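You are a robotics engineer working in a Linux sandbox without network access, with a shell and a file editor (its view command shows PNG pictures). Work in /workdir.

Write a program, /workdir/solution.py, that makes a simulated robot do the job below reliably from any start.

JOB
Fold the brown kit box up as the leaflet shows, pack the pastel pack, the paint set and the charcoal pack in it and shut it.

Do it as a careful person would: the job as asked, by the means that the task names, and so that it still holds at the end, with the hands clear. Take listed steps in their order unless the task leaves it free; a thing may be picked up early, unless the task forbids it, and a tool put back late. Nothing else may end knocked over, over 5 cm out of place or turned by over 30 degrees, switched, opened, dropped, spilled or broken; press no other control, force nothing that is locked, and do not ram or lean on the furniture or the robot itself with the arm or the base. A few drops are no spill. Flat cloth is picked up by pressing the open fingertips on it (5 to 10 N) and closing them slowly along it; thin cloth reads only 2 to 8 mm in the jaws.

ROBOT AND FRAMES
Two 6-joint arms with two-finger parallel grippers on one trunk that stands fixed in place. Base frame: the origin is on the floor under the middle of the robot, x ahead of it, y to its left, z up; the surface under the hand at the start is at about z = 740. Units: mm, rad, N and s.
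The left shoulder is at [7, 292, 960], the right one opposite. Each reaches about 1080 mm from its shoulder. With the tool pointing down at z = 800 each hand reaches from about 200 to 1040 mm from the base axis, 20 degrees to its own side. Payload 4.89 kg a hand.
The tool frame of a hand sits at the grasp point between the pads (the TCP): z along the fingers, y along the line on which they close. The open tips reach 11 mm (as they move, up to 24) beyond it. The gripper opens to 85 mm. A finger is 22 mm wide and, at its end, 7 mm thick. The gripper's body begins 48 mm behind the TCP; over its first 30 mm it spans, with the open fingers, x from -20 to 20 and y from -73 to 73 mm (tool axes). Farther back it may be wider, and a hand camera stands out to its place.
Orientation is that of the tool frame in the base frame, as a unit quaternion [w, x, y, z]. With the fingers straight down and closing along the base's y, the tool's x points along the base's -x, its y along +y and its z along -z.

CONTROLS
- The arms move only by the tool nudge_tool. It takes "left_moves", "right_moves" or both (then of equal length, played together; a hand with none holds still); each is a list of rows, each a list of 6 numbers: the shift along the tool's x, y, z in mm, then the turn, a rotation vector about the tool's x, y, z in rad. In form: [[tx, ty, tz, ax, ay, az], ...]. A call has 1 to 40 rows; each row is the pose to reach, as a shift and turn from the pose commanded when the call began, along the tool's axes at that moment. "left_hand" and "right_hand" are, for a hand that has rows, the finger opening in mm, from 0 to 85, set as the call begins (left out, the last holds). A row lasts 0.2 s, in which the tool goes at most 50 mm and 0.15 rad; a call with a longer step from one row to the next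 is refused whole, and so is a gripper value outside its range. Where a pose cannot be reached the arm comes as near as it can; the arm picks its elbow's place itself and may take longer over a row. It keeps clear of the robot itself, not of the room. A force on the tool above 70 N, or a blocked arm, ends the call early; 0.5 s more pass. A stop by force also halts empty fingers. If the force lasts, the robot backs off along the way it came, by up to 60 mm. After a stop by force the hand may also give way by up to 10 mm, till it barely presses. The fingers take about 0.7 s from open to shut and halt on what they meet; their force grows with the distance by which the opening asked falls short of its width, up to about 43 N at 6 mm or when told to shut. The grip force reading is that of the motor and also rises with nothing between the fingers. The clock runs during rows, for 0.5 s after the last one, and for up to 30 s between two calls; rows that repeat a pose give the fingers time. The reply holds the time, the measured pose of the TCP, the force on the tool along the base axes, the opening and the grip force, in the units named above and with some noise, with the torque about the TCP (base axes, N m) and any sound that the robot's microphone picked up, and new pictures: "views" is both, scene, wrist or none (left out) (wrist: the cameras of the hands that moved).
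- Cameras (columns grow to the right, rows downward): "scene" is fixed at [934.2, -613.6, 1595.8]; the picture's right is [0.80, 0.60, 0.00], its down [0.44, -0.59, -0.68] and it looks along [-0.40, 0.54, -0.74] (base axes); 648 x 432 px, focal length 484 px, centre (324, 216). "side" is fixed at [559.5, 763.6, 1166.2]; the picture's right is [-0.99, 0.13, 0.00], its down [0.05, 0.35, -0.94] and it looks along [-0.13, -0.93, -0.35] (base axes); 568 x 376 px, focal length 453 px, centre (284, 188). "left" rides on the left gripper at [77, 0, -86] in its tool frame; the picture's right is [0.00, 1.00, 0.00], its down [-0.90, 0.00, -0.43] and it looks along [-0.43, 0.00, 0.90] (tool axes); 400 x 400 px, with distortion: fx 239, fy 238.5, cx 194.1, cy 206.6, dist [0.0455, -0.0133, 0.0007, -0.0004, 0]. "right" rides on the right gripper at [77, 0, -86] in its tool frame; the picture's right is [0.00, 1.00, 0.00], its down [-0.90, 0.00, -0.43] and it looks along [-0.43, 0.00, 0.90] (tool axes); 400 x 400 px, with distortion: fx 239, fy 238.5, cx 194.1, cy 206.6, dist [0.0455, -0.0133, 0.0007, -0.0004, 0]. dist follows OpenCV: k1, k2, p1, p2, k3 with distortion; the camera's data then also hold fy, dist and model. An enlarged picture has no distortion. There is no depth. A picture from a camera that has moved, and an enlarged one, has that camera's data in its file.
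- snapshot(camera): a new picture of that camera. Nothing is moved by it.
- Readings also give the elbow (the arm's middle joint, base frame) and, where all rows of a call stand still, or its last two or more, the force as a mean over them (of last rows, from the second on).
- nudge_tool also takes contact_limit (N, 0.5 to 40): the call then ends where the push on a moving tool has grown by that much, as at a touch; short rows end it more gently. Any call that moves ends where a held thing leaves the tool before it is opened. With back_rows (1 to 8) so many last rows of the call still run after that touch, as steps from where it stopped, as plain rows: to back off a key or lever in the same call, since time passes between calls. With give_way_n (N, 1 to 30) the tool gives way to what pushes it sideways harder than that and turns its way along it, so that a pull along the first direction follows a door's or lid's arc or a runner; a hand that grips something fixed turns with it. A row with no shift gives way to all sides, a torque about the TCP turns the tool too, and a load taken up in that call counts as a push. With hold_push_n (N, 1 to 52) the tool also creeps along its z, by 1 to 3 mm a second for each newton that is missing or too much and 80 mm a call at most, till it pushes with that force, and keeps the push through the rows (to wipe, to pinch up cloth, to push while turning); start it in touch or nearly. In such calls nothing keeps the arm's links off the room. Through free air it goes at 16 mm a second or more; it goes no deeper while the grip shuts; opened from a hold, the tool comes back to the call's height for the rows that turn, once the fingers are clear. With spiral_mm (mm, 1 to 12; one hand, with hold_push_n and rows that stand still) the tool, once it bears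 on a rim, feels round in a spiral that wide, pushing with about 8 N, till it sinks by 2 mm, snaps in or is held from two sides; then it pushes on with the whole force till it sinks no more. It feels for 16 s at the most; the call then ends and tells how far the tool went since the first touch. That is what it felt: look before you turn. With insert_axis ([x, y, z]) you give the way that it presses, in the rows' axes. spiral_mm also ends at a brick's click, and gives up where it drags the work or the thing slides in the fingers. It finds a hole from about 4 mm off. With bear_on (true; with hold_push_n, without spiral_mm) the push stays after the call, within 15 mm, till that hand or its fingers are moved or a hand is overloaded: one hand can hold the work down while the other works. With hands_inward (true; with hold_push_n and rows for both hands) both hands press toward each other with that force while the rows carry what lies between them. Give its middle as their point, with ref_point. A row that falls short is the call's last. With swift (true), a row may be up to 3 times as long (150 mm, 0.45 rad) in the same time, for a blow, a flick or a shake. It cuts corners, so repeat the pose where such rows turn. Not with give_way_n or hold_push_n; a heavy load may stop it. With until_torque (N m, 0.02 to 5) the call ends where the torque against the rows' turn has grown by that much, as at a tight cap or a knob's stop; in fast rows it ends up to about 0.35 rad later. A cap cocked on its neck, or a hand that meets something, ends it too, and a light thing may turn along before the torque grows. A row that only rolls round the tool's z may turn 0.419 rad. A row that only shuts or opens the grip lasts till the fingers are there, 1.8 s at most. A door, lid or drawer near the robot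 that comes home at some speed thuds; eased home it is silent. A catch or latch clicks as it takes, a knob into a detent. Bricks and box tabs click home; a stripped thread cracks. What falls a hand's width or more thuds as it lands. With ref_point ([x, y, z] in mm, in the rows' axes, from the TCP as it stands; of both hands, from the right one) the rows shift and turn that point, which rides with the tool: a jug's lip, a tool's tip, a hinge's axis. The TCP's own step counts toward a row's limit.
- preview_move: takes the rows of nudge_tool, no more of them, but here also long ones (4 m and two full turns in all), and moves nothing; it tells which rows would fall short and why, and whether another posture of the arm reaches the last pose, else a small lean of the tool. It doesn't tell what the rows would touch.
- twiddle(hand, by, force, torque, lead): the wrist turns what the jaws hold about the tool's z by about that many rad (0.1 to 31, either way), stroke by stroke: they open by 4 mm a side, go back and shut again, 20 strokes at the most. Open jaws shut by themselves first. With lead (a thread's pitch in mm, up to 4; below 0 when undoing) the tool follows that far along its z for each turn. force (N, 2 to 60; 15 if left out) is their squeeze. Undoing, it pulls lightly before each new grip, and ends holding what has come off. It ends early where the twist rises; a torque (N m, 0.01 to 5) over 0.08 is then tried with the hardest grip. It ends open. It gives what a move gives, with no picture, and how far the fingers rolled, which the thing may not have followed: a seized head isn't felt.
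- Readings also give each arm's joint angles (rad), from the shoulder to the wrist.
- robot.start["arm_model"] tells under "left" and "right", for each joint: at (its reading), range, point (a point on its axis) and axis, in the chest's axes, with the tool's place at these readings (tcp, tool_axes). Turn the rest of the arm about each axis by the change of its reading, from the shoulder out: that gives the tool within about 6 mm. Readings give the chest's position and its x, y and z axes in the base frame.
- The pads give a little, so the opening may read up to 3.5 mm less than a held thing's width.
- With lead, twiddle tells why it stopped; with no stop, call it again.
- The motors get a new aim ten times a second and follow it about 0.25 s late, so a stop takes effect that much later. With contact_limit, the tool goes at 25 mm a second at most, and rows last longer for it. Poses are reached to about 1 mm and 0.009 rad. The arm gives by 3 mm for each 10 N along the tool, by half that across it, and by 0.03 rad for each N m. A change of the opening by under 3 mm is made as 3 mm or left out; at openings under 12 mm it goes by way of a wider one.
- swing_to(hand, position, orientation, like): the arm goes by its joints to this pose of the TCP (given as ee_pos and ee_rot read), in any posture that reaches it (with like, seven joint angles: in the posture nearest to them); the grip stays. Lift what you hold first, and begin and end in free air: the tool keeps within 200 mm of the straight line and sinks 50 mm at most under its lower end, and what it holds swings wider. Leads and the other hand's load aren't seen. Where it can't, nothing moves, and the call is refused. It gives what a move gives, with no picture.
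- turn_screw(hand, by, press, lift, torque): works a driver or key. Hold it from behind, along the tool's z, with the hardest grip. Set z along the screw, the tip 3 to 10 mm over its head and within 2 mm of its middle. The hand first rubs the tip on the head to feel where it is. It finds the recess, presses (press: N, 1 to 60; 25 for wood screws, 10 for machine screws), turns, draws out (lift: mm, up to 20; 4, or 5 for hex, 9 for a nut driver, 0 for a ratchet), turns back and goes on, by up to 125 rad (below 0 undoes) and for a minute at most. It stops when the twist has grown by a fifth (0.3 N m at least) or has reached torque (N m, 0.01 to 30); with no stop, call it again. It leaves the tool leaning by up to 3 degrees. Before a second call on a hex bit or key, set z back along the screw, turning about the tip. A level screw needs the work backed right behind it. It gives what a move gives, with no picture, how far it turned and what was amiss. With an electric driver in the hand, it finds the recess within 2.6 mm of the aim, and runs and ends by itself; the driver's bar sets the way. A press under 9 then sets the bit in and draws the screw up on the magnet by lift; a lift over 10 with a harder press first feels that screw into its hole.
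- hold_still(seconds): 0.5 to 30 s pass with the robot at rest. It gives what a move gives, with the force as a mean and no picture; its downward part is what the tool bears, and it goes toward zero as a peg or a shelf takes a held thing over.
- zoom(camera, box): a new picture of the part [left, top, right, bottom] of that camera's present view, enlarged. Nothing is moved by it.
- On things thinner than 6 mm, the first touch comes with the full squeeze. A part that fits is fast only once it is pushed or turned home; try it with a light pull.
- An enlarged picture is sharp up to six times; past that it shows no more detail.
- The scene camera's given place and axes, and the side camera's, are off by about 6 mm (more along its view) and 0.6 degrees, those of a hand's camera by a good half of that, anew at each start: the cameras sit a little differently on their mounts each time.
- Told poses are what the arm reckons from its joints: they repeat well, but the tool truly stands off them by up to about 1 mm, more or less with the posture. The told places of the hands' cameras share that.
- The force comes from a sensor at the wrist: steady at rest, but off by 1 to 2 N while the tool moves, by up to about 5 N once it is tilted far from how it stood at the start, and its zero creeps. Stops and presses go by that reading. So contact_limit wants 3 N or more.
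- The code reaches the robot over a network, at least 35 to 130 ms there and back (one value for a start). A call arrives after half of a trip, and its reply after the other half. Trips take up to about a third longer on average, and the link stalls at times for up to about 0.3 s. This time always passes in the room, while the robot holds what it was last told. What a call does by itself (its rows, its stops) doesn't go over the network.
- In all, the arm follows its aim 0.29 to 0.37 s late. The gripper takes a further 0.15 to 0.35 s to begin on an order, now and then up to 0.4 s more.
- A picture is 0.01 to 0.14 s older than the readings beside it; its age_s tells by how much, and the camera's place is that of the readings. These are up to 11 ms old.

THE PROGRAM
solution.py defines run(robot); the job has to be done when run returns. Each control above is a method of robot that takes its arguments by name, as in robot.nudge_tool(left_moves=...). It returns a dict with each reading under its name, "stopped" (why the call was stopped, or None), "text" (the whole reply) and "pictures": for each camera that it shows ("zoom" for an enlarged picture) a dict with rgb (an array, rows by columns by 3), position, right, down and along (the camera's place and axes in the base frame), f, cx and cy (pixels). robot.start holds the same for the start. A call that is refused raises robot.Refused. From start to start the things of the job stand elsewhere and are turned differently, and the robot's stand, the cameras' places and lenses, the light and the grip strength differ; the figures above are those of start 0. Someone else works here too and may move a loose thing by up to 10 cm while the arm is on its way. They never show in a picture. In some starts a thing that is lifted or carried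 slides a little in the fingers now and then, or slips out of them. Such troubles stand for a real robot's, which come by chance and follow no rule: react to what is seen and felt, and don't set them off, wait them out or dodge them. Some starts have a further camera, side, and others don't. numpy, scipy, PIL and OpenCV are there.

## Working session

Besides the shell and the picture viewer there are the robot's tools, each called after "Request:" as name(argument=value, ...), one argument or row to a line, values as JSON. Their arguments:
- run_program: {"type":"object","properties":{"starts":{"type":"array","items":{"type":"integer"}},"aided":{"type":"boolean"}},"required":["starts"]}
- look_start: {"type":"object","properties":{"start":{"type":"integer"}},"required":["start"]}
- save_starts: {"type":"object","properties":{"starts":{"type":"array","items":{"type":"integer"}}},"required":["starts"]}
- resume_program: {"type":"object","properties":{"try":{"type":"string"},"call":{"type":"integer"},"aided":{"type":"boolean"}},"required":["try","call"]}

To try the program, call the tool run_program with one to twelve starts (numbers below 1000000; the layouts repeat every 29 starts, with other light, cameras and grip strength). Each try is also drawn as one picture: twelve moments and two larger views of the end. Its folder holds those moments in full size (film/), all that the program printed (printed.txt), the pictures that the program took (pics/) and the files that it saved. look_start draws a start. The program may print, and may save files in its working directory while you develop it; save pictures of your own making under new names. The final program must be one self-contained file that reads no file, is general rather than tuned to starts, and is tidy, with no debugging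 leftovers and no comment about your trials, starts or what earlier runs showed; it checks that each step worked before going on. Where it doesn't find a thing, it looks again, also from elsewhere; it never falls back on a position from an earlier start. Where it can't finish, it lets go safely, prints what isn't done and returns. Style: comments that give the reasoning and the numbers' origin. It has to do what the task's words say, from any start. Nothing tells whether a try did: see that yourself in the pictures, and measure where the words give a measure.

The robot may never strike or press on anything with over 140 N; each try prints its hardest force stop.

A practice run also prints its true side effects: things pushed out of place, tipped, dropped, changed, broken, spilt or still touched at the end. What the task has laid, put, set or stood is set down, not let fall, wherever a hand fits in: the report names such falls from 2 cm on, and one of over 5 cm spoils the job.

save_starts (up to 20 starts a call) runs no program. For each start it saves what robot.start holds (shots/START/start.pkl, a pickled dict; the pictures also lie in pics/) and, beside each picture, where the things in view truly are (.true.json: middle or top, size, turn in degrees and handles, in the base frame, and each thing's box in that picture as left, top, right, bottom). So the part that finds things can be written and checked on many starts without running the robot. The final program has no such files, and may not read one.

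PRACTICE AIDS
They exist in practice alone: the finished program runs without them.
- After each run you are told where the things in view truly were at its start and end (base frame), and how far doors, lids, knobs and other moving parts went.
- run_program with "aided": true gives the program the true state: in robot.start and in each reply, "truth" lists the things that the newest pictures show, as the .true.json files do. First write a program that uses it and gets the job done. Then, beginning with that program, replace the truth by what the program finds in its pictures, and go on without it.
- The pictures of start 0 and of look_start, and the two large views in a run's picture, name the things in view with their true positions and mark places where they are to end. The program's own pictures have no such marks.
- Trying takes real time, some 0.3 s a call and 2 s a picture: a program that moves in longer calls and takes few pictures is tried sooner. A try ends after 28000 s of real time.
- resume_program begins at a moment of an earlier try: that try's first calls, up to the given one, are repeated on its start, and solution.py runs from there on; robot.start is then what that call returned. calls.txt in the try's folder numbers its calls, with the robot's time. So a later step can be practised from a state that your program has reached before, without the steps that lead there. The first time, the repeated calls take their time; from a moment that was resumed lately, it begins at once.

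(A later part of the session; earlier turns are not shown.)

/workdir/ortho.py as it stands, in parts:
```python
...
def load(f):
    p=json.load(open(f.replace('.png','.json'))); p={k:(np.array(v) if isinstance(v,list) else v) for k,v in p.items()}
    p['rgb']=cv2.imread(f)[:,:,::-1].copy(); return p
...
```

```bash
cd /workdir && sed -n 420,933p src/d_job.py
```

```text
        if self.box[side] < 85:
            self.square_side(hand)

    def turn_ear(self, hand, e, ear):
        """Sweep an ear round, low down, where pushing it hardly bends the side that it hangs on."""
        arm, s = self.arms[hand], SIGN[hand]
        # The closed fingers' outline: 12 mm across at the very tip, 26 mm at 6 mm above it.
        corners = np.array([(a * FINGER, b * y, -z) for y, z in ((6, 0), (13, 6)) for a in (1, -1) for b in (1, -1)])

        def behind_ear(ease, a, off=0.0, up=0.0):
            along, behind = np.array([e * cos(a), -s * sin(a), 0]), np.array([e * sin(a), s * cos(a), 0])
            facing = 90 * s - e * s * np.interp(a, [0, 45, 135, 180], [0, 40, -40, 0])
            # The wrist leans away from the ear, so that only the tip touches it.
            lean = ease * np.array([np.interp(a, [0, 90, 180], [14, 10, 14]), 13]) * behind[:2]
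            tips = corners @ attitude(facing, lean).T
            # The ear's lower edge rises as it passes the middle, since the side leans outward.
            z = 5 + up + np.interp(a, [0, 60, 100, 135, 160], [0, 7, 8, 2, 0]) - tips[:, 2].min()
            point = [e * EAR_U, s * 87, z] + 44 * along + (CARD / 2 + off - (tips @ behind).min()) * behind
            return self.pose(point, facing, lean)

        start, peak = max(self.box[ear] - 10, 0), self.next_peak(ear, 146, 86)
        sweeps = [partial(behind_ear, ease) for ease in (1.0, 0.7, 0.45)]       # less lean, where the arm is cramped
        ways = [[sweep(start, 16, 55), sweep(start, 16), *map(sweep, np.linspace(start, peak, 7))] for sweep in sweeps]
        sweep = sweeps[self.travel(hand, ways, gap=0)]
        arm.feel([sweep(start, 16)])
        self.box.state[ear] = 86.0
        arm.feel([sweep(a) for a in np.linspace(start, peak, 26)], 40, 10)
        arm.wait(6)
        arm.move([sweep(a) for a in np.arange(peak, 59, -8)])

    def square_side(self, hand):
        """Turning the ears lets the side sag; pushed upright, it keeps half of the way."""
        arm, s = self.arms[hand], SIGN[hand]
        above, beside, upright = (self.pose((0, v * s, z), 90 * s, (0, 8 * s), -FINGER)
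                                  for v, z in ((104, 70), (104, 32), (SIDE_V + 0.3, 32)))
        self.travel(hand, [[above, beside, upright]], gap=0)
        arm.move([beside, beside, upright], 4, touch=4)
        arm.wait(5)
        arm.move([beside], 5)
        self.box.state[f"{hand} side"] = (self.box[f"{hand} side"] + 90) / 2

    def close_front(self):
        """Front wall up, inner wall rolled over the ears, tabs clicked into the floor."""
        box, hand = self.box, self.front_hand
        hold = OTHER[hand], (25, 0), [(25, 0)], 28

        def look():
            # The states in which the wall can rest: let go unlatched, it falls back to 52 degrees or less.
            flat = [{"front": 0.0, **roll_angles(t)} for t in range(0, 131, 10)]
            raised = [{"front": f, **roll_angles(t)} for f in range(6, 67, 6) for t in range(80, 141, 10)]
            views = [self.look(hand, (-105, 45 * SIGN[hand], 25))]
            self.read_box(views, [flat + raised + [LOCKED]], ("front", "inner"), 3.5)

        def rolled():
            return box["top"] + box["inner"]

        def act():
            if box["front"] > 30 and rolled() > 70:
                self.roll_in(hand)
            elif rolled() > 70:
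                # The creased inner wall makes a blunt edge 58.4 mm out, by which the front wall is lifted.
                self.fold(hand, (FRONT_U, 0), 180, 58.4, box["front"], 84, 8, facing=0, radius=54)
                box.state["front"] = 42.0
            else:
                # The inner wall is creased while it lies flat: in the air there is nothing to bend it against.
                self.fold(hand, (INNER_U + 0.9, 0), 180, WALL, rolled(), 178, 4, facing=0)
                box.state.update(roll_angles(100))

        self.achieve("locking the front wall", look, lambda: box["front"] > 80, act, hold, tries=12)
        box.state.update(LOCKED)

    def roll_in(self, hand):
        """One finger stands the front wall up, the other rolls the inner wall down behind it."""
        box, arm, s = self.box, self.arms[hand], SIGN[hand]

        def jaws(u, z, gap, lean):
            """The outer finger's tip at (u, z), the wrist leaning toward the robot."""
            return self.pose((u, 45 * s, z), 90 * s, (-lean, s * aside * lean / 25), y=-s * gap / 2, gap=gap)

        def behind_wall(a, off=0.0, up=0.0):
            """The outer finger 7 mm over the corner of the wall at angle a."""
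            u, _, z = [FRONT_U, 0, CARD / 2] + 55 * rising(180 - a) - (2 + off) * rising(25) + (up - 7) * rising(115)
            return jaws(u, z, 76, 25)

        start, face = min(box["front"], 75), FRONT_U - 1.8
        ways, asides = [], (5, -4, -12)     # the lean that jaws takes up: a wrist near its shoulder leans away
        for aside in asides:
            ways.append([behind_wall(start, 9, 45), behind_wall(start, 9), jaws(face, 20, 6, 0)])
        aside = asides[self.travel(hand, ways, gap=76)]
        arm.feel([behind_wall(start, 9)])
        arm.feel([behind_wall(a) for a in np.linspace(start, 81, 8)], 4, 10)
        # The wall must not pass upright, or it would push the ears under the inner wall. So the
        # outer finger stays in place: the hand shifts first and closes after, step by step.
        for gap in (64, 54, 44, 36):
            arm.move([jaws(face - 2.5, 46, gap, 25)], 4)
            arm.grip(gap)
        arm.feel([jaws(face, 44, 36, 12), jaws(face, 42, 36, 0)], 4, 14, spin=0.04)
        # The inner finger keeps to a circle of about 34 mm around the wall's top.
        for gap, z in ((30, 34), (24, 27), (18, 23), (12, 21), (6, 20)):
            arm.feel([jaws(face, z, gap, 0)], 3, 15)
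            arm.grip(gap)
        self.click_tabs(OTHER[hand])
        arm.grip(20)
        box.state.update(LOCKED)
        self.arms[OTHER[hand]].lift(self.height)
        arm.lift(self.height)
        self.park(OTHER[hand])

    def click_tabs(self, hand):
        """Press on the wall's top, over a tab, till both click (at about 30 N; the robot stops at 70)."""
        arm, s = self.arms[hand], SIGN[hand]

        def over(z):
            return self.pose((FRONT_U + 2.2, 45 * s, z), 90 * s, (0, 10 * s))

        self.travel(hand, [[over(75), over(45)]], gap=0, height=90)
        arm.feel([over(66)])
        for z in range(58, 36, -2):
            arm.move([over(z)] * 2)
            if "click" in arm.reply["text"] or arm.force[2] > 50:
                break

    # ---- the lid

    def pinch_front(self, hand):
        """Take hold of the locked front wall, which is 6.3 mm thick."""
        arm, s = self.arms[hand], SIGN[hand]
        place, rot = self.pose((FRONT_U + 2.4, 35 * s, 24), 90 * s, (0, 25 * s))
        self.park(OTHER[hand])
        self.travel(hand, [[(place - 50 * rot[:, 2], rot), (place, rot)]], gap=30)
        arm.feel([(place, rot)])
        arm.grip(2)
        if not 4 < arm.gap < 9:
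            raise Setback("the front wall is not between the fingers")

    def let_go(self, hand, gap):
        arm = self.arms[hand]
        arm.grip(gap)
        place, rot = arm.aim
        arm.move([(place - 50 * rot[:, 2], rot)], 15)

    def draw_back(self):
        """Draw the box 40 mm into the room that the front wall left, to make way for a hand at the flap."""
        box, hand = self.box, self.front_hand
        goal = box.to_base((-40, 0, 0))

        def to_go():
            return float(np.clip(-box.to_own(goal)[0], 0, 40))

        def act():
            shift = -to_go() * heading(box["yaw"])
            self.make_room(list(box.outlines() + shift))
            self.pinch_front(hand)
            place, rot = self.arms[hand].aim
            self.arms[hand].feel([(place + shift, rot)], 5, 8)
            box.state.update(x=box["x"] + shift[0], y=box["y"] + shift[1])
            self.let_go(hand, 30)

        self.park(OTHER[hand])
        self.achieve("drawing the box back", self.look_at(hand, (40, 50 * SIGN[hand], 25)), lambda: to_go() < 10, act)

    def crease_lid(self):
        """Flap and wings are creased while the lid still lies on the table, which backs it."""
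        hand = OTHER[self.front_hand]
        s = SIGN[hand]
        # The flap has to stay well short of square: its springing out is what holds the lid shut.
        self.set_panel(hand, "flap", (FLAP_U, 0), FLAP_LEN, (50, 75), 115, 2,
                       self.look_at(hand, (200, 50 * s, 15), "flap"),
                       (OTHER[hand], (142, 0), [(0, -35 * s)]), facing=180, radius=34)
        # Wings short of square would land on the side walls; past 103 degrees, on the packs.
        for hand in (hand, OTHER[hand]):
            s, wing = SIGN[hand], f"{hand} wing"
            self.set_panel(hand, wing, (185, WING_V * s), WING_LEN, (92, 101), 165, 6,
                           self.look_at(hand, (170, 65 * s, 20), wing, free=("flap",)),
                           (OTHER[hand], (180, -35 * s), [(0, -22 * s)]), radius=34)

    def lid_corner(self, back, lid, v):
        """The flap's crease, with the back wall and the lid at these angles."""
        return [BACK_U, v, CARD / 2] + WALL * rising(back) + LID_LEN * rising(back + lid)

    def look_at_lid(self):
        """Back wall and lid are hard to tell apart from one side, so both hands look."""
        views = []
        for hand, s in SIGN.items():
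            self.park(OTHER[hand])
            views.append(self.look(hand, (50, 40 * s, 50), 370, 28))
        self.park("right")
        # The flap rests at about 50 degrees, unless it is tucked in.
        coarse = [{"back": b, "lid": a, "flap": 86 if b + a > 170 else 52}
                  for b in range(0, 95, 6) for a in range(0, 97, 6) if a < b + 25]
        self.read_box(views, [coarse], ("back", "lid", "flap"), 5.0)

    def raise_lid(self):
        """Pull the lid up by its flap till the back wall is upright; it settles at about 40 degrees."""
        hand = OTHER[self.front_hand]
        box, arm, s = self.box, self.arms[hand], SIGN[hand]

        def by_flap(back, lid):
            lean = np.clip(back + lid - 30, 0, 35)
            return self.pose(self.lid_corner(back, lid, 35 * s) + 22 * rising(90 + lean), 90 * s, (-lean, 0))

        def swing(low, high):
            # With the lid 20 degrees ahead, pulling on it turns the back wall and does not just stretch the two.
            return [by_flap(b, np.interp(b, [0, 15], [8, 20])) for b in np.linspace(low, high, 16)]

        def act():
            self.pinch_front(OTHER[hand])
            place, rot = by_flap(box["back"], box["lid"])
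            self.travel(hand, [[(place - 50 * rot[:, 2], rot), (place, rot), by_flap(88, 20)]], gap=70)
            arm.feel([(place, rot)])
            arm.grip(0)
            if not 0.8 < arm.gap < 4:
                raise Setback("the flap is not between the fingers")
            self.height = 245.0         # lid and flap upright stand 221
            arm.move(swing(box["back"], 88), 8)
            arm.wait(15)
            arm.move(swing(88, 35), 10)
            self.let_go(hand, 60)
            self.let_go(OTHER[hand], 30)
            box.state.update(back=39.0, lid=11.0)
            self.hands_off()

        self.hands_off()
        self.achieve("raising the lid", self.look_at_lid, lambda: box["back"] > 25, act)

    def shut(self):
        """A lid whose flap is not tucked in springs up, so one that lies level untouched is shut."""
        box = self.box
        self.achieve("shutting the lid", self.look_at_lid,
                     lambda: box["back"] > 80 and box["back"] + box["lid"] > 174, self.tuck_lid)

    def tuck_lid(self):
        """One hand presses on the front wall to hold the box; the other brings the lid over and guides the flap in."""
        box, hand = self.box, self.front_hand
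        arm, s = self.arms[hand], SIGN[hand]
        v, aside = 15 * s, 12 * s

        def behind_lid(back, lid, off=0.0, below=20.0):
            point = self.lid_corner(back, lid, v) - below * rising(max(back + lid, 90)) + [CARD / 2 + off, 0, 0]
            return self.pose(point, 180, (0, aside), FINGER)

        def on_flap(lid, flap, lean):
            """The tip's rear edge half way along the flap."""
            point = self.lid_corner(90, lid, v) + 24 * rising(90 + lid + flap)
            return self.pose(point, 180, (lean, aside), -FINGER)

        def on_lid(z):
            return self.pose((-44, v, z), 180, (0, aside / 2), -FINGER)

        # The fingertip covers the outer 4 mm of the wall's top, and leaves the inner 2 mm to the flap.
        self.hold(OTHER[hand], (FRONT_U + 3.2 - FINGER, -68 * s), [(-6, -a * s) for a in (25, 15)], 20, RIM, 180)
        # Pushed from behind, the back wall rises first, and the lid follows once that meets the ears.
        path = [(box["back"], box["lid"])]
        path += [(b, a) for b, a in ((63, 14), (77, 16), (86, 22), (90, 28)) if b + a > sum(path[0]) + 5]
        self.travel(hand, [[behind_lid(*path[0], 35, -50), behind_lid(*path[0], 35), on_flap(77, 106, -10)]], gap=0)
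        arm.feel([behind_lid(*path[0], 35)], 8)
        arm.feel([behind_lid(*p) for p in path], 8, 10)

        # Over the corner onto the flap. Only the flap's spring against the rubber keeps the lid from
        # slipping back, so it is bent past its rest angle from the first. Past 100 degrees its tip
        # clears the front wall, which it meets when the lid is at 68.
        bent = min(box["flap"] + 10, 100)
        arm.feel([behind_lid(*path[-1], 0, -4)], 6, 12)
        arm.feel([on_flap(*p) for p in ((27, bent, 22), (38, bent / 2 + 53, 5), (50, 101, -5), (61, 106, -10),
                                        (69, 107, -10), (77, 106, -10))], 6, 14)
        place, rot = arm.aim
        away = heading(box["yaw"] + 180)
        # Half shut, the lid creeps open, so the finger hurries round onto it (its corner is 90 mm up),
        # presses it home and gives its creases time to relax there.
        arm.move([(place + 15 * away + 3 * UP, rot), *[(place + 20 * away + 52 * UP, rot)] * 2, on_lid(108)], 20)
        arm.move([on_lid(z) for z in (63, 60, 57, 54, 52, 50)], 5, touch=25)
        arm.wait(20)
        arm.move([on_lid(100)], 5)
        box.state.update(back=88.0, lid=92.0, flap=86.0)
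        self.hands_off()

    # ---- the packs

    def make_room(self, outlines):
        """Put aside each pack that lies on the card or within these outlines."""
        def in_the_way(pack):
            return min(clearance(pack.outlines()[0], o) for o in outlines + list(self.box.outlines())) < 4

        if any(map(in_the_way, self.packs)):
            self.hands_off()
            for pack in filter(in_the_way, self.packs):
                self.put_aside(self.pick_up(pack), pack)
            raise Setback("a pack had to be moved aside")

    def drag(self, hand, start, end, height):
        """Lower a fingertip at start, to this height or onto a pack, and draw it along to end."""
        arm = self.arms[hand]

        def tip(point, z):
            return self.pose((*point[:2], z), 90 * SIGN[hand])

        self.park(OTHER[hand])
        self.travel(hand, [[tip(start, RIM + 12), tip(start, height), tip(end, height)]], gap=0)
        if arm.move([tip(start, height)], 4, touch=3):
            # The rubber grips a pack twice as well as the table does, so a light push takes it along.
            arm.move([tip(end, self.tip(hand)[2])], 2, hold_push_n=6)
            arm.aim = arm.pose
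        else:
            arm.move([tip(end, height)], 4, touch=5)
        arm.lift(RIM + 15)

    def shift(self, pack, goal):
        """Slide a pack that lies flat to a point of the box frame."""
        self.drag(self.hand_for(pack), self.place_of(pack), goal, pack.height - 4)
        pack.state.update(zip("xy", self.box.to_base((*goal[:2], 0))))

    def lay_flat(self, pack):
        """A pack that fell on a side wall may lean on it or stand on edge: tip it over, away from the wall.

        The finger stays above the packs that lie flat.
        """
        hand = self.fallen.pop(pack)
        s = SIGN[hand]
        if abs(self.place_of(pack)[1]) < SIDE_V + 100:
            for away in (s, -s):
                start = SIDE_V * s + (FINGER + 4) * away
                self.drag(hand, (2, start), (2, start + 55 * away), 0.8 * pack.width)

    def choose_grasp(self, pack):
        """The jaws' opening, and their place along the pack. One that is hemmed in is drawn clear first."""
        packs = [other.outlines()[0] for other in self.packs if other is not pack]
        lid = [outline for outline in self.box.outlines() if outline[:, 2].max() > TABLE + 70]

        def room(opening, along, shift=0):
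            # A finger is 13 mm thick near its tip and 26 at the walls' height; above that comes the body.
            middle = pack.to_base((along, 0, 0)) + shift
            levels = ((22, opening + 26), packs), ((26, opening + 52), self.walls()), ((40, 146), lid)
            return min(clearance(patch(middle, pack["yaw"], *size), obstacle)
                       for size, obstacles in levels for obstacle in obstacles)

        # A dark pack's own shadow can pass for part of it, so the jaws open wide if they can.
        wanted = 8 * self.snags[pack]       # each snag asks for more room
        choice = max(((pack.width + slack, along) for slack in (28, 18, 10) for along in (0, 12, -12, 24, -24)),
                     key=lambda choice: min(room(*choice), wanted + 3))
        if room(*choice) < wanted:
            self.snags[pack] = 0
            shift = max((30 * heading(a) for a in range(0, 360, 30)), key=lambda shift: room(*choice, shift))
            self.shift(pack, self.box.to_own(pack.to_base((0, 0, 0)) + shift))
            raise Setback(f"the {pack.name} had to be drawn clear")
        return choice

    def pick_up(self, pack):
        """Grip a pack across its width, by its upper 10 mm, and lift it over the walls' height."""
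        box, hand = self.box, self.find_pack(pack)
        arm, closed = self.arms[hand], pack.width - 2.5
        opening, along = self.choose_grasp(pack)

        def grasp(flip, up=0.0):
            point = box.to_own(pack.to_base((along, 0, pack.height + CARD / 2 - 10 + up)))
            return self.pose(point, pack["yaw"] + flip - box["yaw"], gap=closed)

        lid = box.to_base((150, 0, 0))      # the camera stands out 100 mm: keep it away from the lid
        flips = sorted((0, 180), key=lambda f: heading(pack["yaw"] + f) @ (lid - pack.to_base((0, 0, 0))))
        flip = flips[self.travel(hand, [[grasp(f, 70), grasp(f)] for f in flips], opening, 125)]
        before = pack.to_base((40, 0, 0))
        self.spot_pack(pack, [self.picture(hand)])
        if np.linalg.norm(pack.to_base((40, 0, 0)) - before) > 12:
            raise Setback(f"the {pack.name} has been moved")
        if arm.move([grasp(flip, 25), grasp(flip)], 5, touch=4):
            self.snags[pack] += 1
            raise Setback(f"the hand met something beside the {pack.name}")
        arm.grip(closed)        # 2.5 mm under its width gives 10 to 20 N, enough for 100 g
        if not closed + 0.7 < arm.gap < pack.width + 3:
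            arm.grip(opening)
            raise Setback(f"the {pack.name} is not between the fingers")
        self.carrying = hand, pack
        self.fallen.pop(pack, None)
        self.grasp_offset = along * (1 if flip == 0 else -1)
        arm.lift(85)
        return hand

    def check_grip(self, hand, pack):
        """Make sure that the pack is still held, and see from its near end whether it has slid."""
        arm = self.arms[hand]
        place, rot = arm.pose
        middle = place + rot @ [-self.grasp_offset, 0, tip_length(arm.gap) - 10]
        pack.state.update(x=middle[0], y=middle[1], yaw=facing_and_lean(rot)[0])
        if arm.gap < pack.width - 1.8:
            self.carrying, self.fallen[pack] = None, hand
            raise Setback(f"the {pack.name} slipped out of the fingers")
        held, views = copy.deepcopy(pack), [self.picture(hand)]
        held.level = middle[2] - TABLE
        refine(held, views, POSE, spans=(24, 8, 3))
        if agreement(held, views, 6.0) > 0.35:
            self.grasp_offset = float((place - held.to_base((0, 0, 0))) @ rot[:, 0])

    def over(self, pack, u, v, z, facing=180):
        """The carrying hand's pose that has the pack's middle at (u, v) and its underside at z."""
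        return self.pose((u, v, z + pack.height - 10), facing, x=-self.grasp_offset, gap=pack.width - 2.5)

    def set_down(self, hand, pack, u, v, z, facing=180):
        """Lower the pack till it touches or is at z, and let it go."""
        arm = self.arms[hand]
        arm.move([self.over(pack, u, v, z, facing)], 2, touch=3)
        arm.move([arm.pose] * 3, gap=pack.width + 3)
        self.carrying = None
        place = self.box.to_base((u, v, 0))
        pack.state.update(x=place[0], y=place[1], yaw=self.box["yaw"] + facing)
        arm.lift(85)

    def is_bare(self, pack, u, v):
        """Whether the first pictures show nothing but table, or this pack, around a point of the box frame."""
        grid = self.box.to_base([[(u + a, v + b, 0) for a in np.linspace(-60, 60, 9)] for b in np.linspace(-40, 40, 7)])
        bare = [view.read(view.table + view.likeness[pack.name], view.pixels(grid)) for view in self.overviews]
        return np.max(bare, axis=0).mean() > 0.95

    def put_aside(self, hand, pack):
        """Lay the pack on the nearest piece of bare table that no folding needs."""
        box, arm = self.box, self.arms[hand]
        here = box.to_own(arm.pose[0])

        def is_free(u, v):
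            outline = patch(box.to_base((u, v, 0)), box["yaw"], pack.length + 20, pack.width + 20)
            return self.is_bare(pack, u, v) and all(clearance(outline, other.outlines()[0]) > 25
                                                    for other in self.packs if other is not pack)

        # A finger folding a side or a wing reaches out to v = 172, and the leaflet stands behind the blank.
        spots = [(u, v * SIGN[hand]) for u in range(-160, 241, 20) for v in range(215, 376, 20)]
        spots = [spot for spot in spots if 310 < box.to_base((*spot, 0))[0] < 570]
        spots.sort(key=lambda spot: (not is_free(*spot), np.linalg.norm(here[:2] - spot)))
        choices = [(u, v, facing) for u, v in spots[:4] + spots[4:44:4] for facing in (180, 0)]
        ways = [[self.over(pack, u, v, z, facing) for z in (30, 0)] for u, v, facing in choices]
        u, v, facing = choices[self.travel(hand, ways, height=85)]
        self.check_grip(hand, pack)
        arm.feel([self.over(pack, u, v, 6, facing)])
        self.set_down(hand, pack, u, v, -4, facing)

    def carry_in(self, pack, v):
        """Put a pack in the box, lengthwise from front to back, its middle at v.

        The hand does not fit any lower than with the pack 8 mm over the floor: the fingers flare
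        out 38 mm above their tips, against the side walls, and the last gap is too narrow for them.
        """
        hand, z = self.pick_up(pack), CARD + 8
        box, arm, s = self.box, self.arms[hand], SIGN[hand]
        u0, v0, _ = box.to_own(arm.pose[0])
        # Round the front of the lid, not over it: a low carry makes for a short fall.
        if abs(v0) > SIDE_V:
            if u0 > 20 and abs(v0) < 190:
                arm.move([(box.to_base((u0, 190 * s, arm.aim[0][2] - TABLE)), arm.aim[1])], 20)
            self.travel(hand, [[self.over(pack, 2, 190 * s, 76)]], height=85)
        self.travel(hand, [[self.over(pack, 2, 0.85 * v, h) for h in (70, z)]], height=85)
        self.check_grip(hand, pack)
        arm.feel([self.over(pack, 2, 0.85 * v, 24)], 4, 4)
        arm.move([self.over(pack, 2, v, 22)], 3)
        self.set_down(hand, pack, 2, v, z)

    def is_packed(self, pack):
        """In the box, and clear of where the flap (u = -57) and the wings (v = 77) come down."""
        u, v, _ = self.box.to_own(pack.outlines()[0]).T
        return pack not in self.fallen and u.min() > -56 and u.max() < 62 and np.abs(v).max() < 75

    def stow(self, pack, slot):
        """Get a pack into its slot of the box's floor, and see it there."""
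        box, slack = self.box, 12

        def goal():
            # A pack that lies askew has to keep farther from the side wall.
            most = 71 - np.ptp(box.to_own(pack.outlines()[0])[:, 1]) / 2
            return 2, np.clip(slot, -most, most)

        def done():
            return self.is_packed(pack) and abs(self.place_of(pack)[1] - goal()[1]) < slack

        def look():
            hand = self.hand_for(pack)
            self.park(OTHER[hand])
            views = [self.look(hand, (0, 0, 20), 340, 6)]
            self.read_box(views, free=("back", "lid"))
            if pack not in self.fallen and not self.spot_pack(pack, views) and self.is_inside(pack):
                self.find_pack(pack)

        def act():
            nonlocal slack
            if pack in self.fallen:
                self.lay_flat(pack)
            elif self.is_inside(pack) and abs(wrap(pack["yaw"] - box["yaw"], 180)) < 25:
                self.shift(pack, goal())
                slack += 15     # another pack may be in its way, and there is room for two layers
            else:
                self.carry_in(pack, slot)

        self.achieve(f"packing the {pack.name}", look, done, act, tries=12)

    def pack_all(self):
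        """Side by side: 132 mm of packs in the 170 mm floor."""
        pastel, paint, charcoal = self.packs
        slots = {pastel: 69 - pastel.width / 2, paint: -69 + paint.width / 2}
        for pack, slot in slots.items():
            self.stow(pack, slot)
        inner = [self.box.to_own(pack.outlines()[0])[:, 1] for pack in slots]
        self.stow(charcoal, (inner[0].min() + inner[1].max()) / 2)
        for pack, slot in slots.items():        # a later pack may have pushed an earlier one
            if not self.is_packed(pack):
                self.stow(pack, slot)

    def steps(self):
        """The job in order, as (what it does, function, arguments)."""
        return ([("finding the blank and the packs", self.survey, ())]
                + [(f"raising the {hand} side", self.raise_side, (hand,)) for hand in HANDS]
                + [(f"turning in the {hand} ears", self.turn_ears, (hand,)) for hand in reversed(HANDS)]
                + [("locking the front wall", self.close_front, ()),
                   ("making room for the lid", self.draw_back, ()),
                   ("folding the flap and the wings", self.crease_lid, ()),
                   ("raising the lid", self.raise_lid, ()),
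                   ("packing", self.pack_all, ()),
                   ("shutting the lid", self.shut, ())])
```

```bash
cd /workdir && cat src/e_run.py src/z_dev.py mk.py ed.py lg.sh; cat x6.py; cat mock.py
```

```text
def run(robot):
    job = Job(robot)
    steps = job.steps()
    try:
        while steps:
            _, step, arguments = steps[0]
            try:
                step(*arguments)
            except (Setback, robot.Refused):    # each step begins by looking, so it can be repeated
                job.recover()
                step(*arguments)
            steps.pop(0)
        print("The box is folded, packed and shut.")
    except Exception as trouble:                # whatever it was, the hands still have to let go
        print(f"Stopped: {trouble!r}. Not done: {', '.join(what for what, *_ in steps)}.")
    for _ in range(2):
        try:
            return job.hands_off()
        except (Setback, robot.Refused) as trouble:
            print(f"The hands are not clear yet: {trouble}.")
import pickle, base64, traceback, time as _time, sys
np.set_printoptions(precision=1, suppress=True, linewidth=200)
class Spy:
    def __init__(s, robot, n0=0):
        s.r = robot; s.start = robot.start; s.Refused = robot.Refused; s.n = n0; s.f = open('log.txt', 'w'); s.T = {}; s.t = 0; s.job = None; s.last = robot.start
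        s.note(robot.start)
    def log(s, *a): print(*a, file=s.f, flush=True)
    def note(s, o):
        T = o.get('truth')
        if T:
            for t in (T['things'] if isinstance(T, dict) else T): s.T[t['name']] = t
    def __getattr__(s, name):
        fn = getattr(s.r, name)
        def call(**kw):
            s.n += 1
            fr = sys._getframe(1); who = []
            while fr and len(who) < 4:
                if fr.f_code.co_name not in ('<lambda>', 'call', 'run', 'achieve', 'w'): who.append(fr.f_code.co_name + (':%d' % fr.f_lineno if len(who) else ''))
                fr = fr.f_back
            try: o = fn(**kw)
            except s.Refused as e:
                s.log(f'#{s.n} REFUSED', name, e, who); raise
            s.note(o); s.t = o.get('time', s.t)
            h = 'left' if 'left_moves' in kw or kw.get('hand') == 'left' else 'right'
            if name == 'preview_move':
                if 'fall short' in o['text']: s.log(f'#{s.n} preview {h}', '<'.join(who[1:]), o['text'][:260].replace('\n', ' '))
            elif name in ('nudge_tool', 'hold_still', 'swing_to'):
                s.last = o
                p = np.array(o[h + '_ee_pos']); heard = o['text'][o['text'].find('heard'):][:40].split('\n')[0] if 'heard' in o['text'] else ''
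                try:
                    w, x, y, z = o[h + '_ee_rot']; R = Rotation.from_quat([x, y, z, w]).as_matrix(); g = o[h + '_finger_gap']
                    p = s.job.box.to_own(p + R[:, 2] * tip_length(g)); Y = turn(UP, s.job.box['yaw'])
                except Exception: Y = np.eye(3)
                s.log(f"  #{s.n} t{s.t:.0f} {h[0]} {'<'.join(who[1:])} tip{p} F{(np.array(o[h + '_wrist_force']) @ Y)} g{o[h + '_finger_gap']:.1f}", ('STOP ' + o['stopped'][8:90]) if o['stopped'] else '', heard, s.changes())
            return o
        return call
    def changes(s):
        out = []; old = s.__dict__.setdefault('old', {})
        for k, t in s.T.items():
            v = np.array([t['now']]) if 'now' in t else np.r_[t.get('centre', [0, 0, 0]), t.get('yaw', 0), t.get('tilt', 0) or 0]
            if k not in old or np.abs(v - old[k]).max() > 0.9:
                if k in old: out.append(k.replace('brown kit box ', '').replace('brown kit ', '') + '=' + ','.join(f'{x:.0f}' for x in v))
                old[k] = v
        return '| ' + ' '.join(out) if out else ''
    def compare(s, tag):
        j = s.job; b = j.box; out = []
        t = s.T.get('brown kit box')
        if t: out.append(f"dpos {np.array([b['x'], b['y']]) - t['centre'][:2]} dyaw {wrap(b['yaw'] - t['yaw'] - 90):.1f}" + (f" tilt {t['tilt']}" if t.get('tilt') else ''))
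        names = {'front': 'front wall', 'top': 'wall top', 'inner': 'inner wall', 'back': 'back wall', 'flap': 'lid flap', 'left wing': 'left lid wing', 'right wing': 'right lid wing'}
        for k in list(b.panels)[1:]:
            t = s.T.get('brown kit box ' + names.get(k, k)); now = t['now'] if t else None
            if abs(b[k]) > 1 or (now is not None and abs(now) > 1.5):
                out.append(''.join(w[0] if w in ('left', 'right') or (w in ('front', 'back') and ' ' in k) else w[:4] for w in k.split()) + f"={b[k]:.0f}" + (f"/{now:.0f}" if now is not None else ''))
        for p in j.packs:
            t = s.T.get(p.name)
            if t:
                d = np.array([p['x'], p['y']]) - t['centre'][:2]; a = wrap(p['yaw'] - t['yaw'], 180)
                if np.abs(d).max() > 1.5 or abs(a) > 2 or t.get('tilt') or tag.startswith('survey'): out.append(f"{p.name[:5]} d{d} {a:.0f}" + (f" tilt {t['tilt']}" if t.get('tilt') else ''))
        s.log(f'LOOK #{s.n} t{s.t:.0f} {tag} box({b["x"]:.0f},{b["y"]:.0f},{b["yaw"]:.0f})', *out)

def state_of(j):
    return dict(box=dict(j.box.state), packs=[dict(p.state) for p in j.packs], aims={h: a.aim for h, a in j.arms.items()},
                plain={k: v for k, v in j.__dict__.items() if k not in ('robot', 'arms', 'box', 'packs', 'loose', 'overviews', 'carrying', 'fallen', 'snags')})
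def restore(j, S):
    j.box.state.update(S['box']); j.__dict__.update(S['plain'])
    for p, st in zip(j.packs, S['packs']): p.state.update(st)
    for h, a in j.arms.items(): a.aim = S['aims'][h]
    j.overviews = []

def run(robot):
    S = pickle.loads(base64.b64decode(RESUME)) if RESUME else None
    spy = Spy(robot, S['n'] if S else 0); job = spy.job = Job(spy)
    if S: restore(job, S)
    def wrapm(name):
        fn = getattr(Job, name)
        def w(self, *a, **k):
            pre = dict(self.box.state); t0 = _time.process_time(); ok = 'FAIL'
            try:
                r = fn(self, *a, **k); ok = ''; return r
            finally:
                ag = ''
                if name == 'read_box':
                    ag = f'ag {agreement(self.box, a[0]):.2f}'
                    pickle.dump(dict(pre=pre, post=dict(self.box.state), views=[(v.camera, v.data, v.white) for v in a[0]], args=a[1:], kw=k, mounts=self.mounts, T=dict(spy.T), packs=[dict(p.state) for p in self.packs]), open(f'look_{spy.n:04d}.pkl', 'wb'))
                if name == 'check_grip': ag = f'offset {self.grasp_offset:.1f}'
                if name == 'survey':
                    ag = str({h: m for h, m in self.mounts.items()})
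                    pickle.dump(dict(post=dict(self.box.state), views=[(v.camera, v.data, v.white) for v in self.overviews], mounts=self.mounts, T=dict(spy.T), packs=[dict(p.state) for p in self.packs]), open(f'survey.pkl', 'wb'))
                spy.compare(f'{name} {ok} {ag} cpu{_time.process_time() - t0:.1f}')
        setattr(Job, name, w)
    for name in ('read_box', 'survey', 'find_pack', 'check_grip'): wrapm(name)
    if FINE:
        whole = Arm.move
        def fine(self, poses, *a, **k):
            if sys._getframe(1).f_code.co_name in ('travel', 'grip', 'hold', 'unwind'): return whole(self, poses, *a, **k)
            return any(whole(self, [p], *a, **k) for p in poses)
        Arm.move = fine
    init = Setback.__init__
    def loud(self, *a): init(self, *a); spy.log(f'SETBACK #{spy.n} t{spy.t:.0f}', *a)
    Setback.__init__ = loud
    steps = list(enumerate(job.steps()))[S['step'] if S else 0:]
    if 'experiment' in globals(): steps = [(0, ('experiment', experiment, (job, spy)))]
    try:
        for i, (what, step, arguments) in steps:
            if i > LAST: break
            spy.log(f'STEP {i} #{spy.n} t{spy.t:.0f} {what}')
            pickle.dump({**state_of(job), 'n': spy.n, 'step': i}, open(f'ck_{i}.pkl', 'wb'))
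            step(*arguments)
        print('done', spy.n, spy.t); spy.log('DONE', spy.n, spy.t)
    except Exception as e:
        print('FAILED', what, repr(e)); spy.log('FAILED', what, traceback.format_exc())
    try:
        if LAST > 20: job.hands_off()
        o = spy.snapshot(camera='scene'); spy.compare('end')
    except Exception as e: spy.log('END FAILED', traceback.format_exc())
# python3 mk.py final | dev [last] | res RUN STEP [last]
import sys,glob,base64,pickle
a=sys.argv[1:]
s=''.join(open(f'src/{n}.py').read() for n in('a_head','b_vision','c_arm','d_job'))
if a[0]=='final': s+=open('src/e_run.py').read()
else:
    res='';last=99
    if a[0]=='res':
        d=glob.glob(f'runs/{a[1]}*')[0]; raw=open(f'{d}/ck_{a[2]}.pkl','rb').read(); res=base64.b64encode(raw).decode(); print(d,'call',pickle.loads(raw)['n'])
        if len(a)>3: last=int(a[3])
    elif len(a)>1: last=int(a[1])
    import os; s+=f'FINE={bool(os.environ.get("FINE"))}\nRESUME={res!r}\nLAST={last}\n'+open('src/z_dev.py').read()
import os
if os.environ.get('X'): s+=open(os.environ['X']).read()
open('solution.py','w').write(s); compile(s,'solution.py','exec')
def edit(path, pairs):
    s=open(path).read()
    for a,b in pairs:
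        assert s.count(a)==1,(path,s.count(a),a)
        s=s.replace(a,b)
    open(path,'w').write(s)
# condensed log of a run: sh lg.sh RUNDIR-PREFIX [width]
grep -v '^  #' runs/$1*/log.txt | awk '/preview/{if(p++>1)next} !/preview/{p=0} {print}' | sed -E 's/(fron=90\/(90|89) )?top=88\/[0-9]+ inne=92\/[0-9]+ //; s/[lr]side=90[^ ]* //g; s/[lr]fear=90[^ ]* //g; s/read_box +//; s/cpu[0-9.]+ //; s/\[ +/[/g; s/  +/ /g' | awk '/^STEP [6-9]|^STEP 10/{late=1} late{gsub(/[lr]bear=[^ ]* /,"")} /^STEP 9/{l2=1} l2{gsub(/[lr]wing=[^ ]* /,"")} {print}' | cut -c1-${2:-230}

def experiment(job, spy):
    for a in job.arms.values(): a.aim = a.pose
    job.parked = set(); job.holder = None; job.height = 245
    arm = job.arms['right']
    def ok(x, y, f, lean):
        rot = attitude(f, lean); g = (np.array([x, y, TABLE + 8.]) - rot @ [0, 0, 14], rot)
        way = [(g[0] + 70 * UP, rot), g]
        t = spy.r.preview_move(right_moves=arm.rows(arm.route(way[0], 125) + way))['text']
        if 'fall short' not in t: return '.'
        return 'B' if "robot's body" in t else 'J' if 'joint' in t else 'A' if 'arm would meet' in t else '?'
    job.travel('right', [[(np.array([450., -330, 1000]), attitude(180))]], gap=70); arm.unwind()
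    spy.log(arm.reply['right_joint angles'])
    for f, lean in ((90, (0, 0)), (-90, (0, 0)), (180, (0, 0)), (0, (0, 0)), (-90, (15, 0)), (-90, (30, 0))):
        spy.log('facing', f, 'lean', lean, '  y = -500..-100')
        for x in (230, 260, 290, 320, 350):
            spy.log(x, ' '.join(ok(x, y, f, lean) for y in (-500, -450, -400, -350, -300, -250, -200, -100)))
import sys,re,collections,pickle
exec(''.join(open(f'src/{n}.py').read() for n in('a_head','b_vision','c_arm','d_job')))
from arms import M,caps
from kin import fk,layout
np.set_printoptions(precision=1,suppress=True,linewidth=200)
def ikc(m,p,R,q):
    q=q.copy()
    for k in range(25):
        t,Q,P,A=fk(m,q);e=np.r_[p-t,300*Rotation.from_matrix(R@Q.T).as_rotvec()]
        if np.linalg.norm(e)<1:break
        J=np.vstack([np.cross(A,t-P).T,300*A.T]);d=np.linalg.solve(J.T@J+100*np.eye(7),J.T@e);q+=d*min(1,0.3/np.abs(d).max())
    return q,np.linalg.norm(e)
LIN=np.linspace(0,1,14)[:,None]
def pts(c,skip=()):
    P=[];r=[];n=[]
    for k,(a,b,rad) in c.items():
        if k not in skip: P.append(a+(b-a)*LIN); r+=[rad]*14; n+=[k]*14
    return np.vstack(P),np.array(r),n
GR=('kn','kn2','fing','cam','box')
class Mock:
    class Refused(Exception): pass
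    def __init__(s,n,T=None):
        S=pickle.load(open(f'shots/{n}/start.pkl','rb')); s.start=S; s.T=T or layout(n)
        s.q={h:np.array(S[h+'_joint angles'],float) for h in HANDS}; s.P={h:Arm(s,h).pose for h in HANDS}; s.g={h:85. for h in HANDS}; s.F={h:np.zeros(3) for h in HANDS}
        s.worst={}; s.step=''; s.fails=[]
    def reply(s,stop=None):
        o={'stopped':stop,'text':'click','pictures':{}}
        for h in HANDS:
            x,y,z,w=Rotation.from_matrix(s.P[h][1]).as_quat(); o.update({h+'_ee_pos':s.P[h][0],h+'_ee_rot':[w,x,y,z],h+'_wrist_force':s.F[h],h+'_finger_gap':s.g[h],h+'_joint angles':s.q[h]})
        return o
    def margins(s,h,q,g):
        c=caps(h,q,g); P,r,n=pts(c); m={'elbow':(2.77-q[3])*300,'roll':np.degrees(3.054-abs(q[6]))}
        k=np.array([x not in('upper','fore') for x in n])
        m['body']=(np.hypot(np.maximum(P[:,0]-150,0),np.maximum(P[:,2]-820,0))-r)[k].min()-8
        o=OTHER[h]; Q,r2,n2=pts(caps(o,s.q[o],s.g[o])); D=cdist(P,Q)-r[:,None]-r2
        gg=np.outer([x in GR for x in n],[x in GR for x in n2])
        m['arm']=D[~gg].min()-GUARD; m['grip']=D[gg].min()
        L=s.T.get('leaflet')
        if L:
            a=heading(L['yaw']+90); l=(P-L['centre']); d=l@a+96.5; w=np.abs(l@heading(L['yaw']))-210; z=P[:,2]-740
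            t=np.clip((d*134+z*265)/297**2,0,1); m['leaf']=(np.sqrt((d-134*t)**2+(z-265*t)**2+np.maximum(w,0)**2)-r).min()
        return m
    def run_rows(s,h,rows,g):
        p0,R0=s.P[h]; q=s.q[h]; prev=(p0,R0); worst={}
        for row in rows:
            p,R=p0+R0@row[:3],R0@Rotation.from_rotvec(row[3:]).as_matrix(); tw=turn_between(prev[1],R)
            n=int(max(np.linalg.norm(p-prev[0])/60,np.linalg.norm(tw)/0.4))+1
            if np.linalg.norm(p-prev[0])<12 and np.linalg.norm(tw)<0.1 and row is not rows[-1]: continue
            for k in range(1,n+1):
                q,e=ikc(M[h],prev[0]+(p-prev[0])*k/n,prev[1]@Rotation.from_rotvec(tw*k/n).as_matrix(),q)
                m=s.margins(h,q,g); m['ik']=3-e if e>3 else 99
                for a,b in m.items(): worst[a]=min(worst.get(a,1e9),b)
            prev=(p,R)
        return q,prev,worst
    def who(s):
        fr=sys._getframe(2); w=[]
        while fr: w.append(fr.f_code.co_name); fr=fr.f_back
        return [x for x in w if x not in('<lambda>','move','feel','achieve','act','travel','can_follow','unwind','grip','lift','<module>','one','main')]
    def preview_move(s,**kw):
        (k,rows),=kw.items(); h=k.split('_')[0]; _,_,w=s.run_rows(h,rows,s.g[h])
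        bad={a:round(w[a]) for a in('elbow','roll','body','arm','ik') if w[a]<0}
        if bad: s.fails.append((h[0],s.who()[0],bad))
        return {'text':'would fall short' if bad else 'ok','every row is in reach':not bad}
    def nudge_tool(s,**kw):
        h='left' if 'left_moves' in kw else 'right'; rows=kw[h+'_moves']; who=s.who(); s.fails=[]
        assert 1<=len(rows)<=40
        a=np.vstack([np.zeros(6),rows]); assert np.linalg.norm(np.diff(a[:,:3],axis=0),axis=1).max()<=50
        if h+'_hand' in kw:
            g=kw[h+'_hand']; assert 0<=g<=85; s.g[h]=6 if who[0]=='pinch_front' and g==2 else 1.5 if who[0]=='raise_lid' and g==0 else g+1.5 if who[0]=='pick_up' else g
        s.q[h],s.P[h],w=s.run_rows(h,rows,s.g[h]); s.F[h]=np.array([0,0,kw.get('hold_push_n',0)])
        for a,b in w.items():
            key=(who[0],a); s.worst[key]=min(s.worst.get(key,1e9),b)
        z=s.P[h][0][2]+s.P[h][1][2,2]*tip_length(s.g[h])-TABLE
        if 'contact_limit' in kw and z<-3 and who[0]=='fold':
            s.P[h]=(s.P[h][0]-z*UP,s.P[h][1]); return s.reply('as much as was asked')
        return s.reply()
    def hold_still(s,**kw): return s.reply()
GUARD=0
import os
LIM={'elbow':0,'roll':0,'body':0,'arm':0,'grip':-10,'leaf':12,'ik':0}
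if os.environ.get('W'): LIM.update(elbow=12,body=20,arm=15,leaf=25,roll=0)
SHIFT=eval(os.environ.get('SHIFT','(0,0,0)'))
import builtins
print=lambda *a,**k: builtins.print(*a,**k) if k else None
class Dry(Job):
    def picture(self,hand): return None
    def read_box(self,*a,**k): pass
    def spot_pack(self,*a,**k): return True
    def check_grip(self,*a): pass
    def recover(self): raise Unfinished(str(self.robot.fails))
    def survey(self):
        T=self.robot.T; t=T['brown kit box']; self.box.state.update(x=t['centre'][0]+SHIFT[0],y=t['centre'][1]+SHIFT[1],yaw=t['yaw']+90+SHIFT[2])
        for p in self.packs: t=T[p.name]; p.state.update(x=t['centre'][0],y=t['centre'][1],yaw=t['yaw'])
        self.calibration_views()
    def make_room(self,outlines):
        try: Job.make_room(self,outlines)
        except Setback as e:
            if 'aside' not in str(e): raise
            self.robot.notes.append('aside')
            if self.last_hold: self.hold(*self.last_hold)
    last_hold=None
    def achieve(self,what,look,done,act,hold=None,**k): self.last_hold=hold; Job.achieve(self,what,look,done,act,hold,**k)
    def is_bare(self,*a): return True
    def shift(self,*a): self.robot.notes.append('SHIFT'); Job.shift(self,*a)
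    def pack_all(self):
        if os.environ.get('RAKE'):
            for h in HANDS:
                p=self.packs[0]; st=dict(p.state); p.state.update(x=self.box['x'],y=self.box['y']); self.fallen[p]=h; self.lay_flat(p); p.state.update(st)
        Job.pack_all(self)
def one(n,verbose=False):
    r=Mock(n); r.notes=[]; j=Dry(r); out=[]
    for what,step,args in j.steps():
        try: step(*args)
        except (Unfinished,Setback) as e:
            out.append(f'FAIL[{r.fails[0] if r.fails else e}]'); j.holder=None; j.carrying=None; j.hands_off()
            if 'front' in what: j.box.state.update(front=90.,top=88.,inner=92.)
            if 'raising the lid' in what: j.box.state.update(back=39.,lid=11.); j.height=245.
    lim=LIM
    out+=[f'{w}.{a}={v:.0f}' for (w,a),v in r.worst.items() if v<lim[a]]
    t=r.T['brown kit box']; return f"{n} {t['centre'][:2]} {t['yaw']+90:.0f} {r.notes} "+' '.join(out)
if __name__=='__main__':
    import multiprocessing as mp
    with mp.Pool(2) as p:
        for l in p.imap(one,[int(a) for a in sys.argv[1:]] or range(29)): print(l[:700],flush=True)
```

```bash
cd /workdir && python3 - <<'E'
import pickle,glob,numpy as np
np.set_printoptions(precision=1,suppress=True,linewidth=200)
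s=set()
for f in glob.glob('shots/*/start.pkl'):
    S=pickle.load(open(f,'rb'))
    m=S['arm_model']
    s.add(str((np.round(m['left']['point'][0]),np.round(m['right']['point'][0]),np.round(S['chest position']))))
print(s); print(S.keys()); print(m['left'].keys()); print(np.array(m['left']['point']),np.array(m['left']['axis']))
E
ls runs | tail -20; sh lg.sh 049_start62 200 | tail -30
```

```text
{'(array([ 60., 420.,   0.]), array([  60., -420.,    0.]), array([  0.,   0., 960.]))', '(array([ 60., 420.,   0.]), array([  60., -420.,    0.]), array([ -0.,  -0., 960.]))', '(array([ 60., 420.,   0.]), array([  60., -420.,    0.]), array([ -0.,   0., 960.]))', '(array([ 60., 420.,   0.]), array([  60., -420.,    0.]), array([  0.,  -0., 960.]))'}
dict_keys(['stopped', 'text', 'time', 'left_ee_pos', 'left_ee_rot', 'left_wrist_force', 'left_wrist_torque', 'left_finger_gap', 'left_grip_force', 'left_joint angles', 'left_elbow', 'right_ee_pos', 'right_ee_rot', 'right_wrist_force', 'right_wrist_torque', 'right_finger_gap', 'right_grip_force', 'right_joint angles', 'right_elbow', 'chest position', 'chest axes', 'pictures', 'arm_model'])
dict_keys(['at', 'range', 'point', 'axis', 'slides', 'tcp', 'tool_axes'])
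[[ 60.  420.    0. ]
 [ 10.1 291.3   0. ]
 [ 10.1 291.3   0. ]
 [196.7 359.5 397.9]
 [546.7 223.7 285. ]
 [500.8 105.3 285. ]
 [593.9  69.2 184.9]] [[ 0.   0.  -1. ]
 [ 0.4  0.9  0. ]
 [ 0.   0.   0. ]
 [ 0.4  0.9  0. ]
 [-0.4 -0.9  0. ]
 [ 0.9 -0.4 -0. ]
 [ 0.   0.   1. ]]
047_start49
047_start52
047_start55
048_start58
048_start60
048_start62
048_start63
048_start74
048_start77
048_start79
048_start80
048_start82
048_start85
049_start62
049_start77
049_start82
050_start62
051_start62
052_start62
053_start62
LOOK #692 t1214 ag 0.95 box(408,-19,17) dpos [-0.9 0.5] dyaw -0.4 back=39/43 lid=9/4 flap=58/58 rwing=98/98
LOOK #695 t1218 ag 0.92 box(409,-18,16) dpos [0.1 0.5] dyaw -0.6 back=39/43 lid=9/4 flap=58/58 rwing=98/98
LOOK #698 t1222 find_pack box(409,-18,16) dpos [0.1 0.5] dyaw -0.6 back=39/43 lid=9/4 flap=58/58 rwing=98/98
#699 preview right travel:581<travel:657<pick_up:1361 right hand would fall short: row 4 (row 4: the arm would meet the robot's body; short by 51.0 mm and 0.0 rad; no clear posture reaches the last po
#702 preview right travel:581<travel:657<pick_up:1361 right hand would fall short: row 6 (row 6: the arm would meet the robot's body; short by 53.0 mm and 0.0 rad; no clear posture reaches the last po
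SETBACK #703 t1228 the right arm cannot get there
LOOK #716 t1246 ag 0.95 box(408,-19,17) dpos [-1.1 0.4] dyaw -0.4 back=39/43 lid=9/4 flap=58/58 rwing=98/98
LOOK #719 t1250 ag 0.92 box(409,-19,16) dpos [-0.1 0.1] dyaw -0.6 back=39/43 lid=9/4 flap=58/58 rwing=98/98
#724 preview right travel:581<travel:657<look:701 right hand would fall short: row 2, 3, 4, 5, 6 (row 2: joint 6 at its end (1 is at the shoulder); short by 17.0 mm and 0.628 rad; another posture of t
LOOK #729 t1264 find_pack box(409,-19,16) dpos [-0.1 0.1] dyaw -0.6 back=39/43 lid=9/4 flap=58/58 rwing=98/98
#730 preview right travel:581<travel:657<pick_up:1361 right hand would fall short: row 7 (row 7: the arm would meet the robot's body; short by 54.0 mm and 0.0 rad; no clear posture reaches the last po
#733 preview right travel:581<travel:657<pick_up:1361 right hand would fall short: row 5 (row 5: the arm would meet the robot's body; short by 54.0 mm and 0.0 rad; no clear posture reaches the last po
SETBACK #734 t1267 the right arm cannot get there
LOOK #746 t1283 ag 0.95 box(408,-19,17) dpos [-1.1 0.4] dyaw -0.4 back=39/43 lid=9/4 flap=58/58 rwing=98/98
LOOK #749 t1287 ag 0.91 box(409,-19,17) dpos [-0.2 0. ] dyaw -0.5 back=39/43 lid=9/4 flap=58/58 rwing=98/98
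FAILED packing Traceback (most recent call last):
 File "solution.py", line 1627, in run
 step(*arguments)
 ~~~~^^^^^^^^^^^^
 File "solution.py", line 1497, in pack_all
 self.stow(pack, slot)
 ~~~~~~~~~^^^^^^^^^^^^
 File "solution.py", line 1490, in stow
 self.achieve(f"packing the {pack.name}", look, done, act, tries=12)
 ~~~~~~~~~~~~^^^^^^^^^^^^^^^^^^^^^^^^^^^^^^^^^^^^^^^^^^^^^^^^^^^^^^^
 File "solution.py", line 838, in achieve
 raise Unfinished(what)
<run_path>.Unfinished: packing the paint set

LOOK #752 t1291 end box(409,-19,17) dpos [-0.2 0. ] dyaw -0.5 back=39/43 lid=9/4 flap=58/58 rwing=98/98
```

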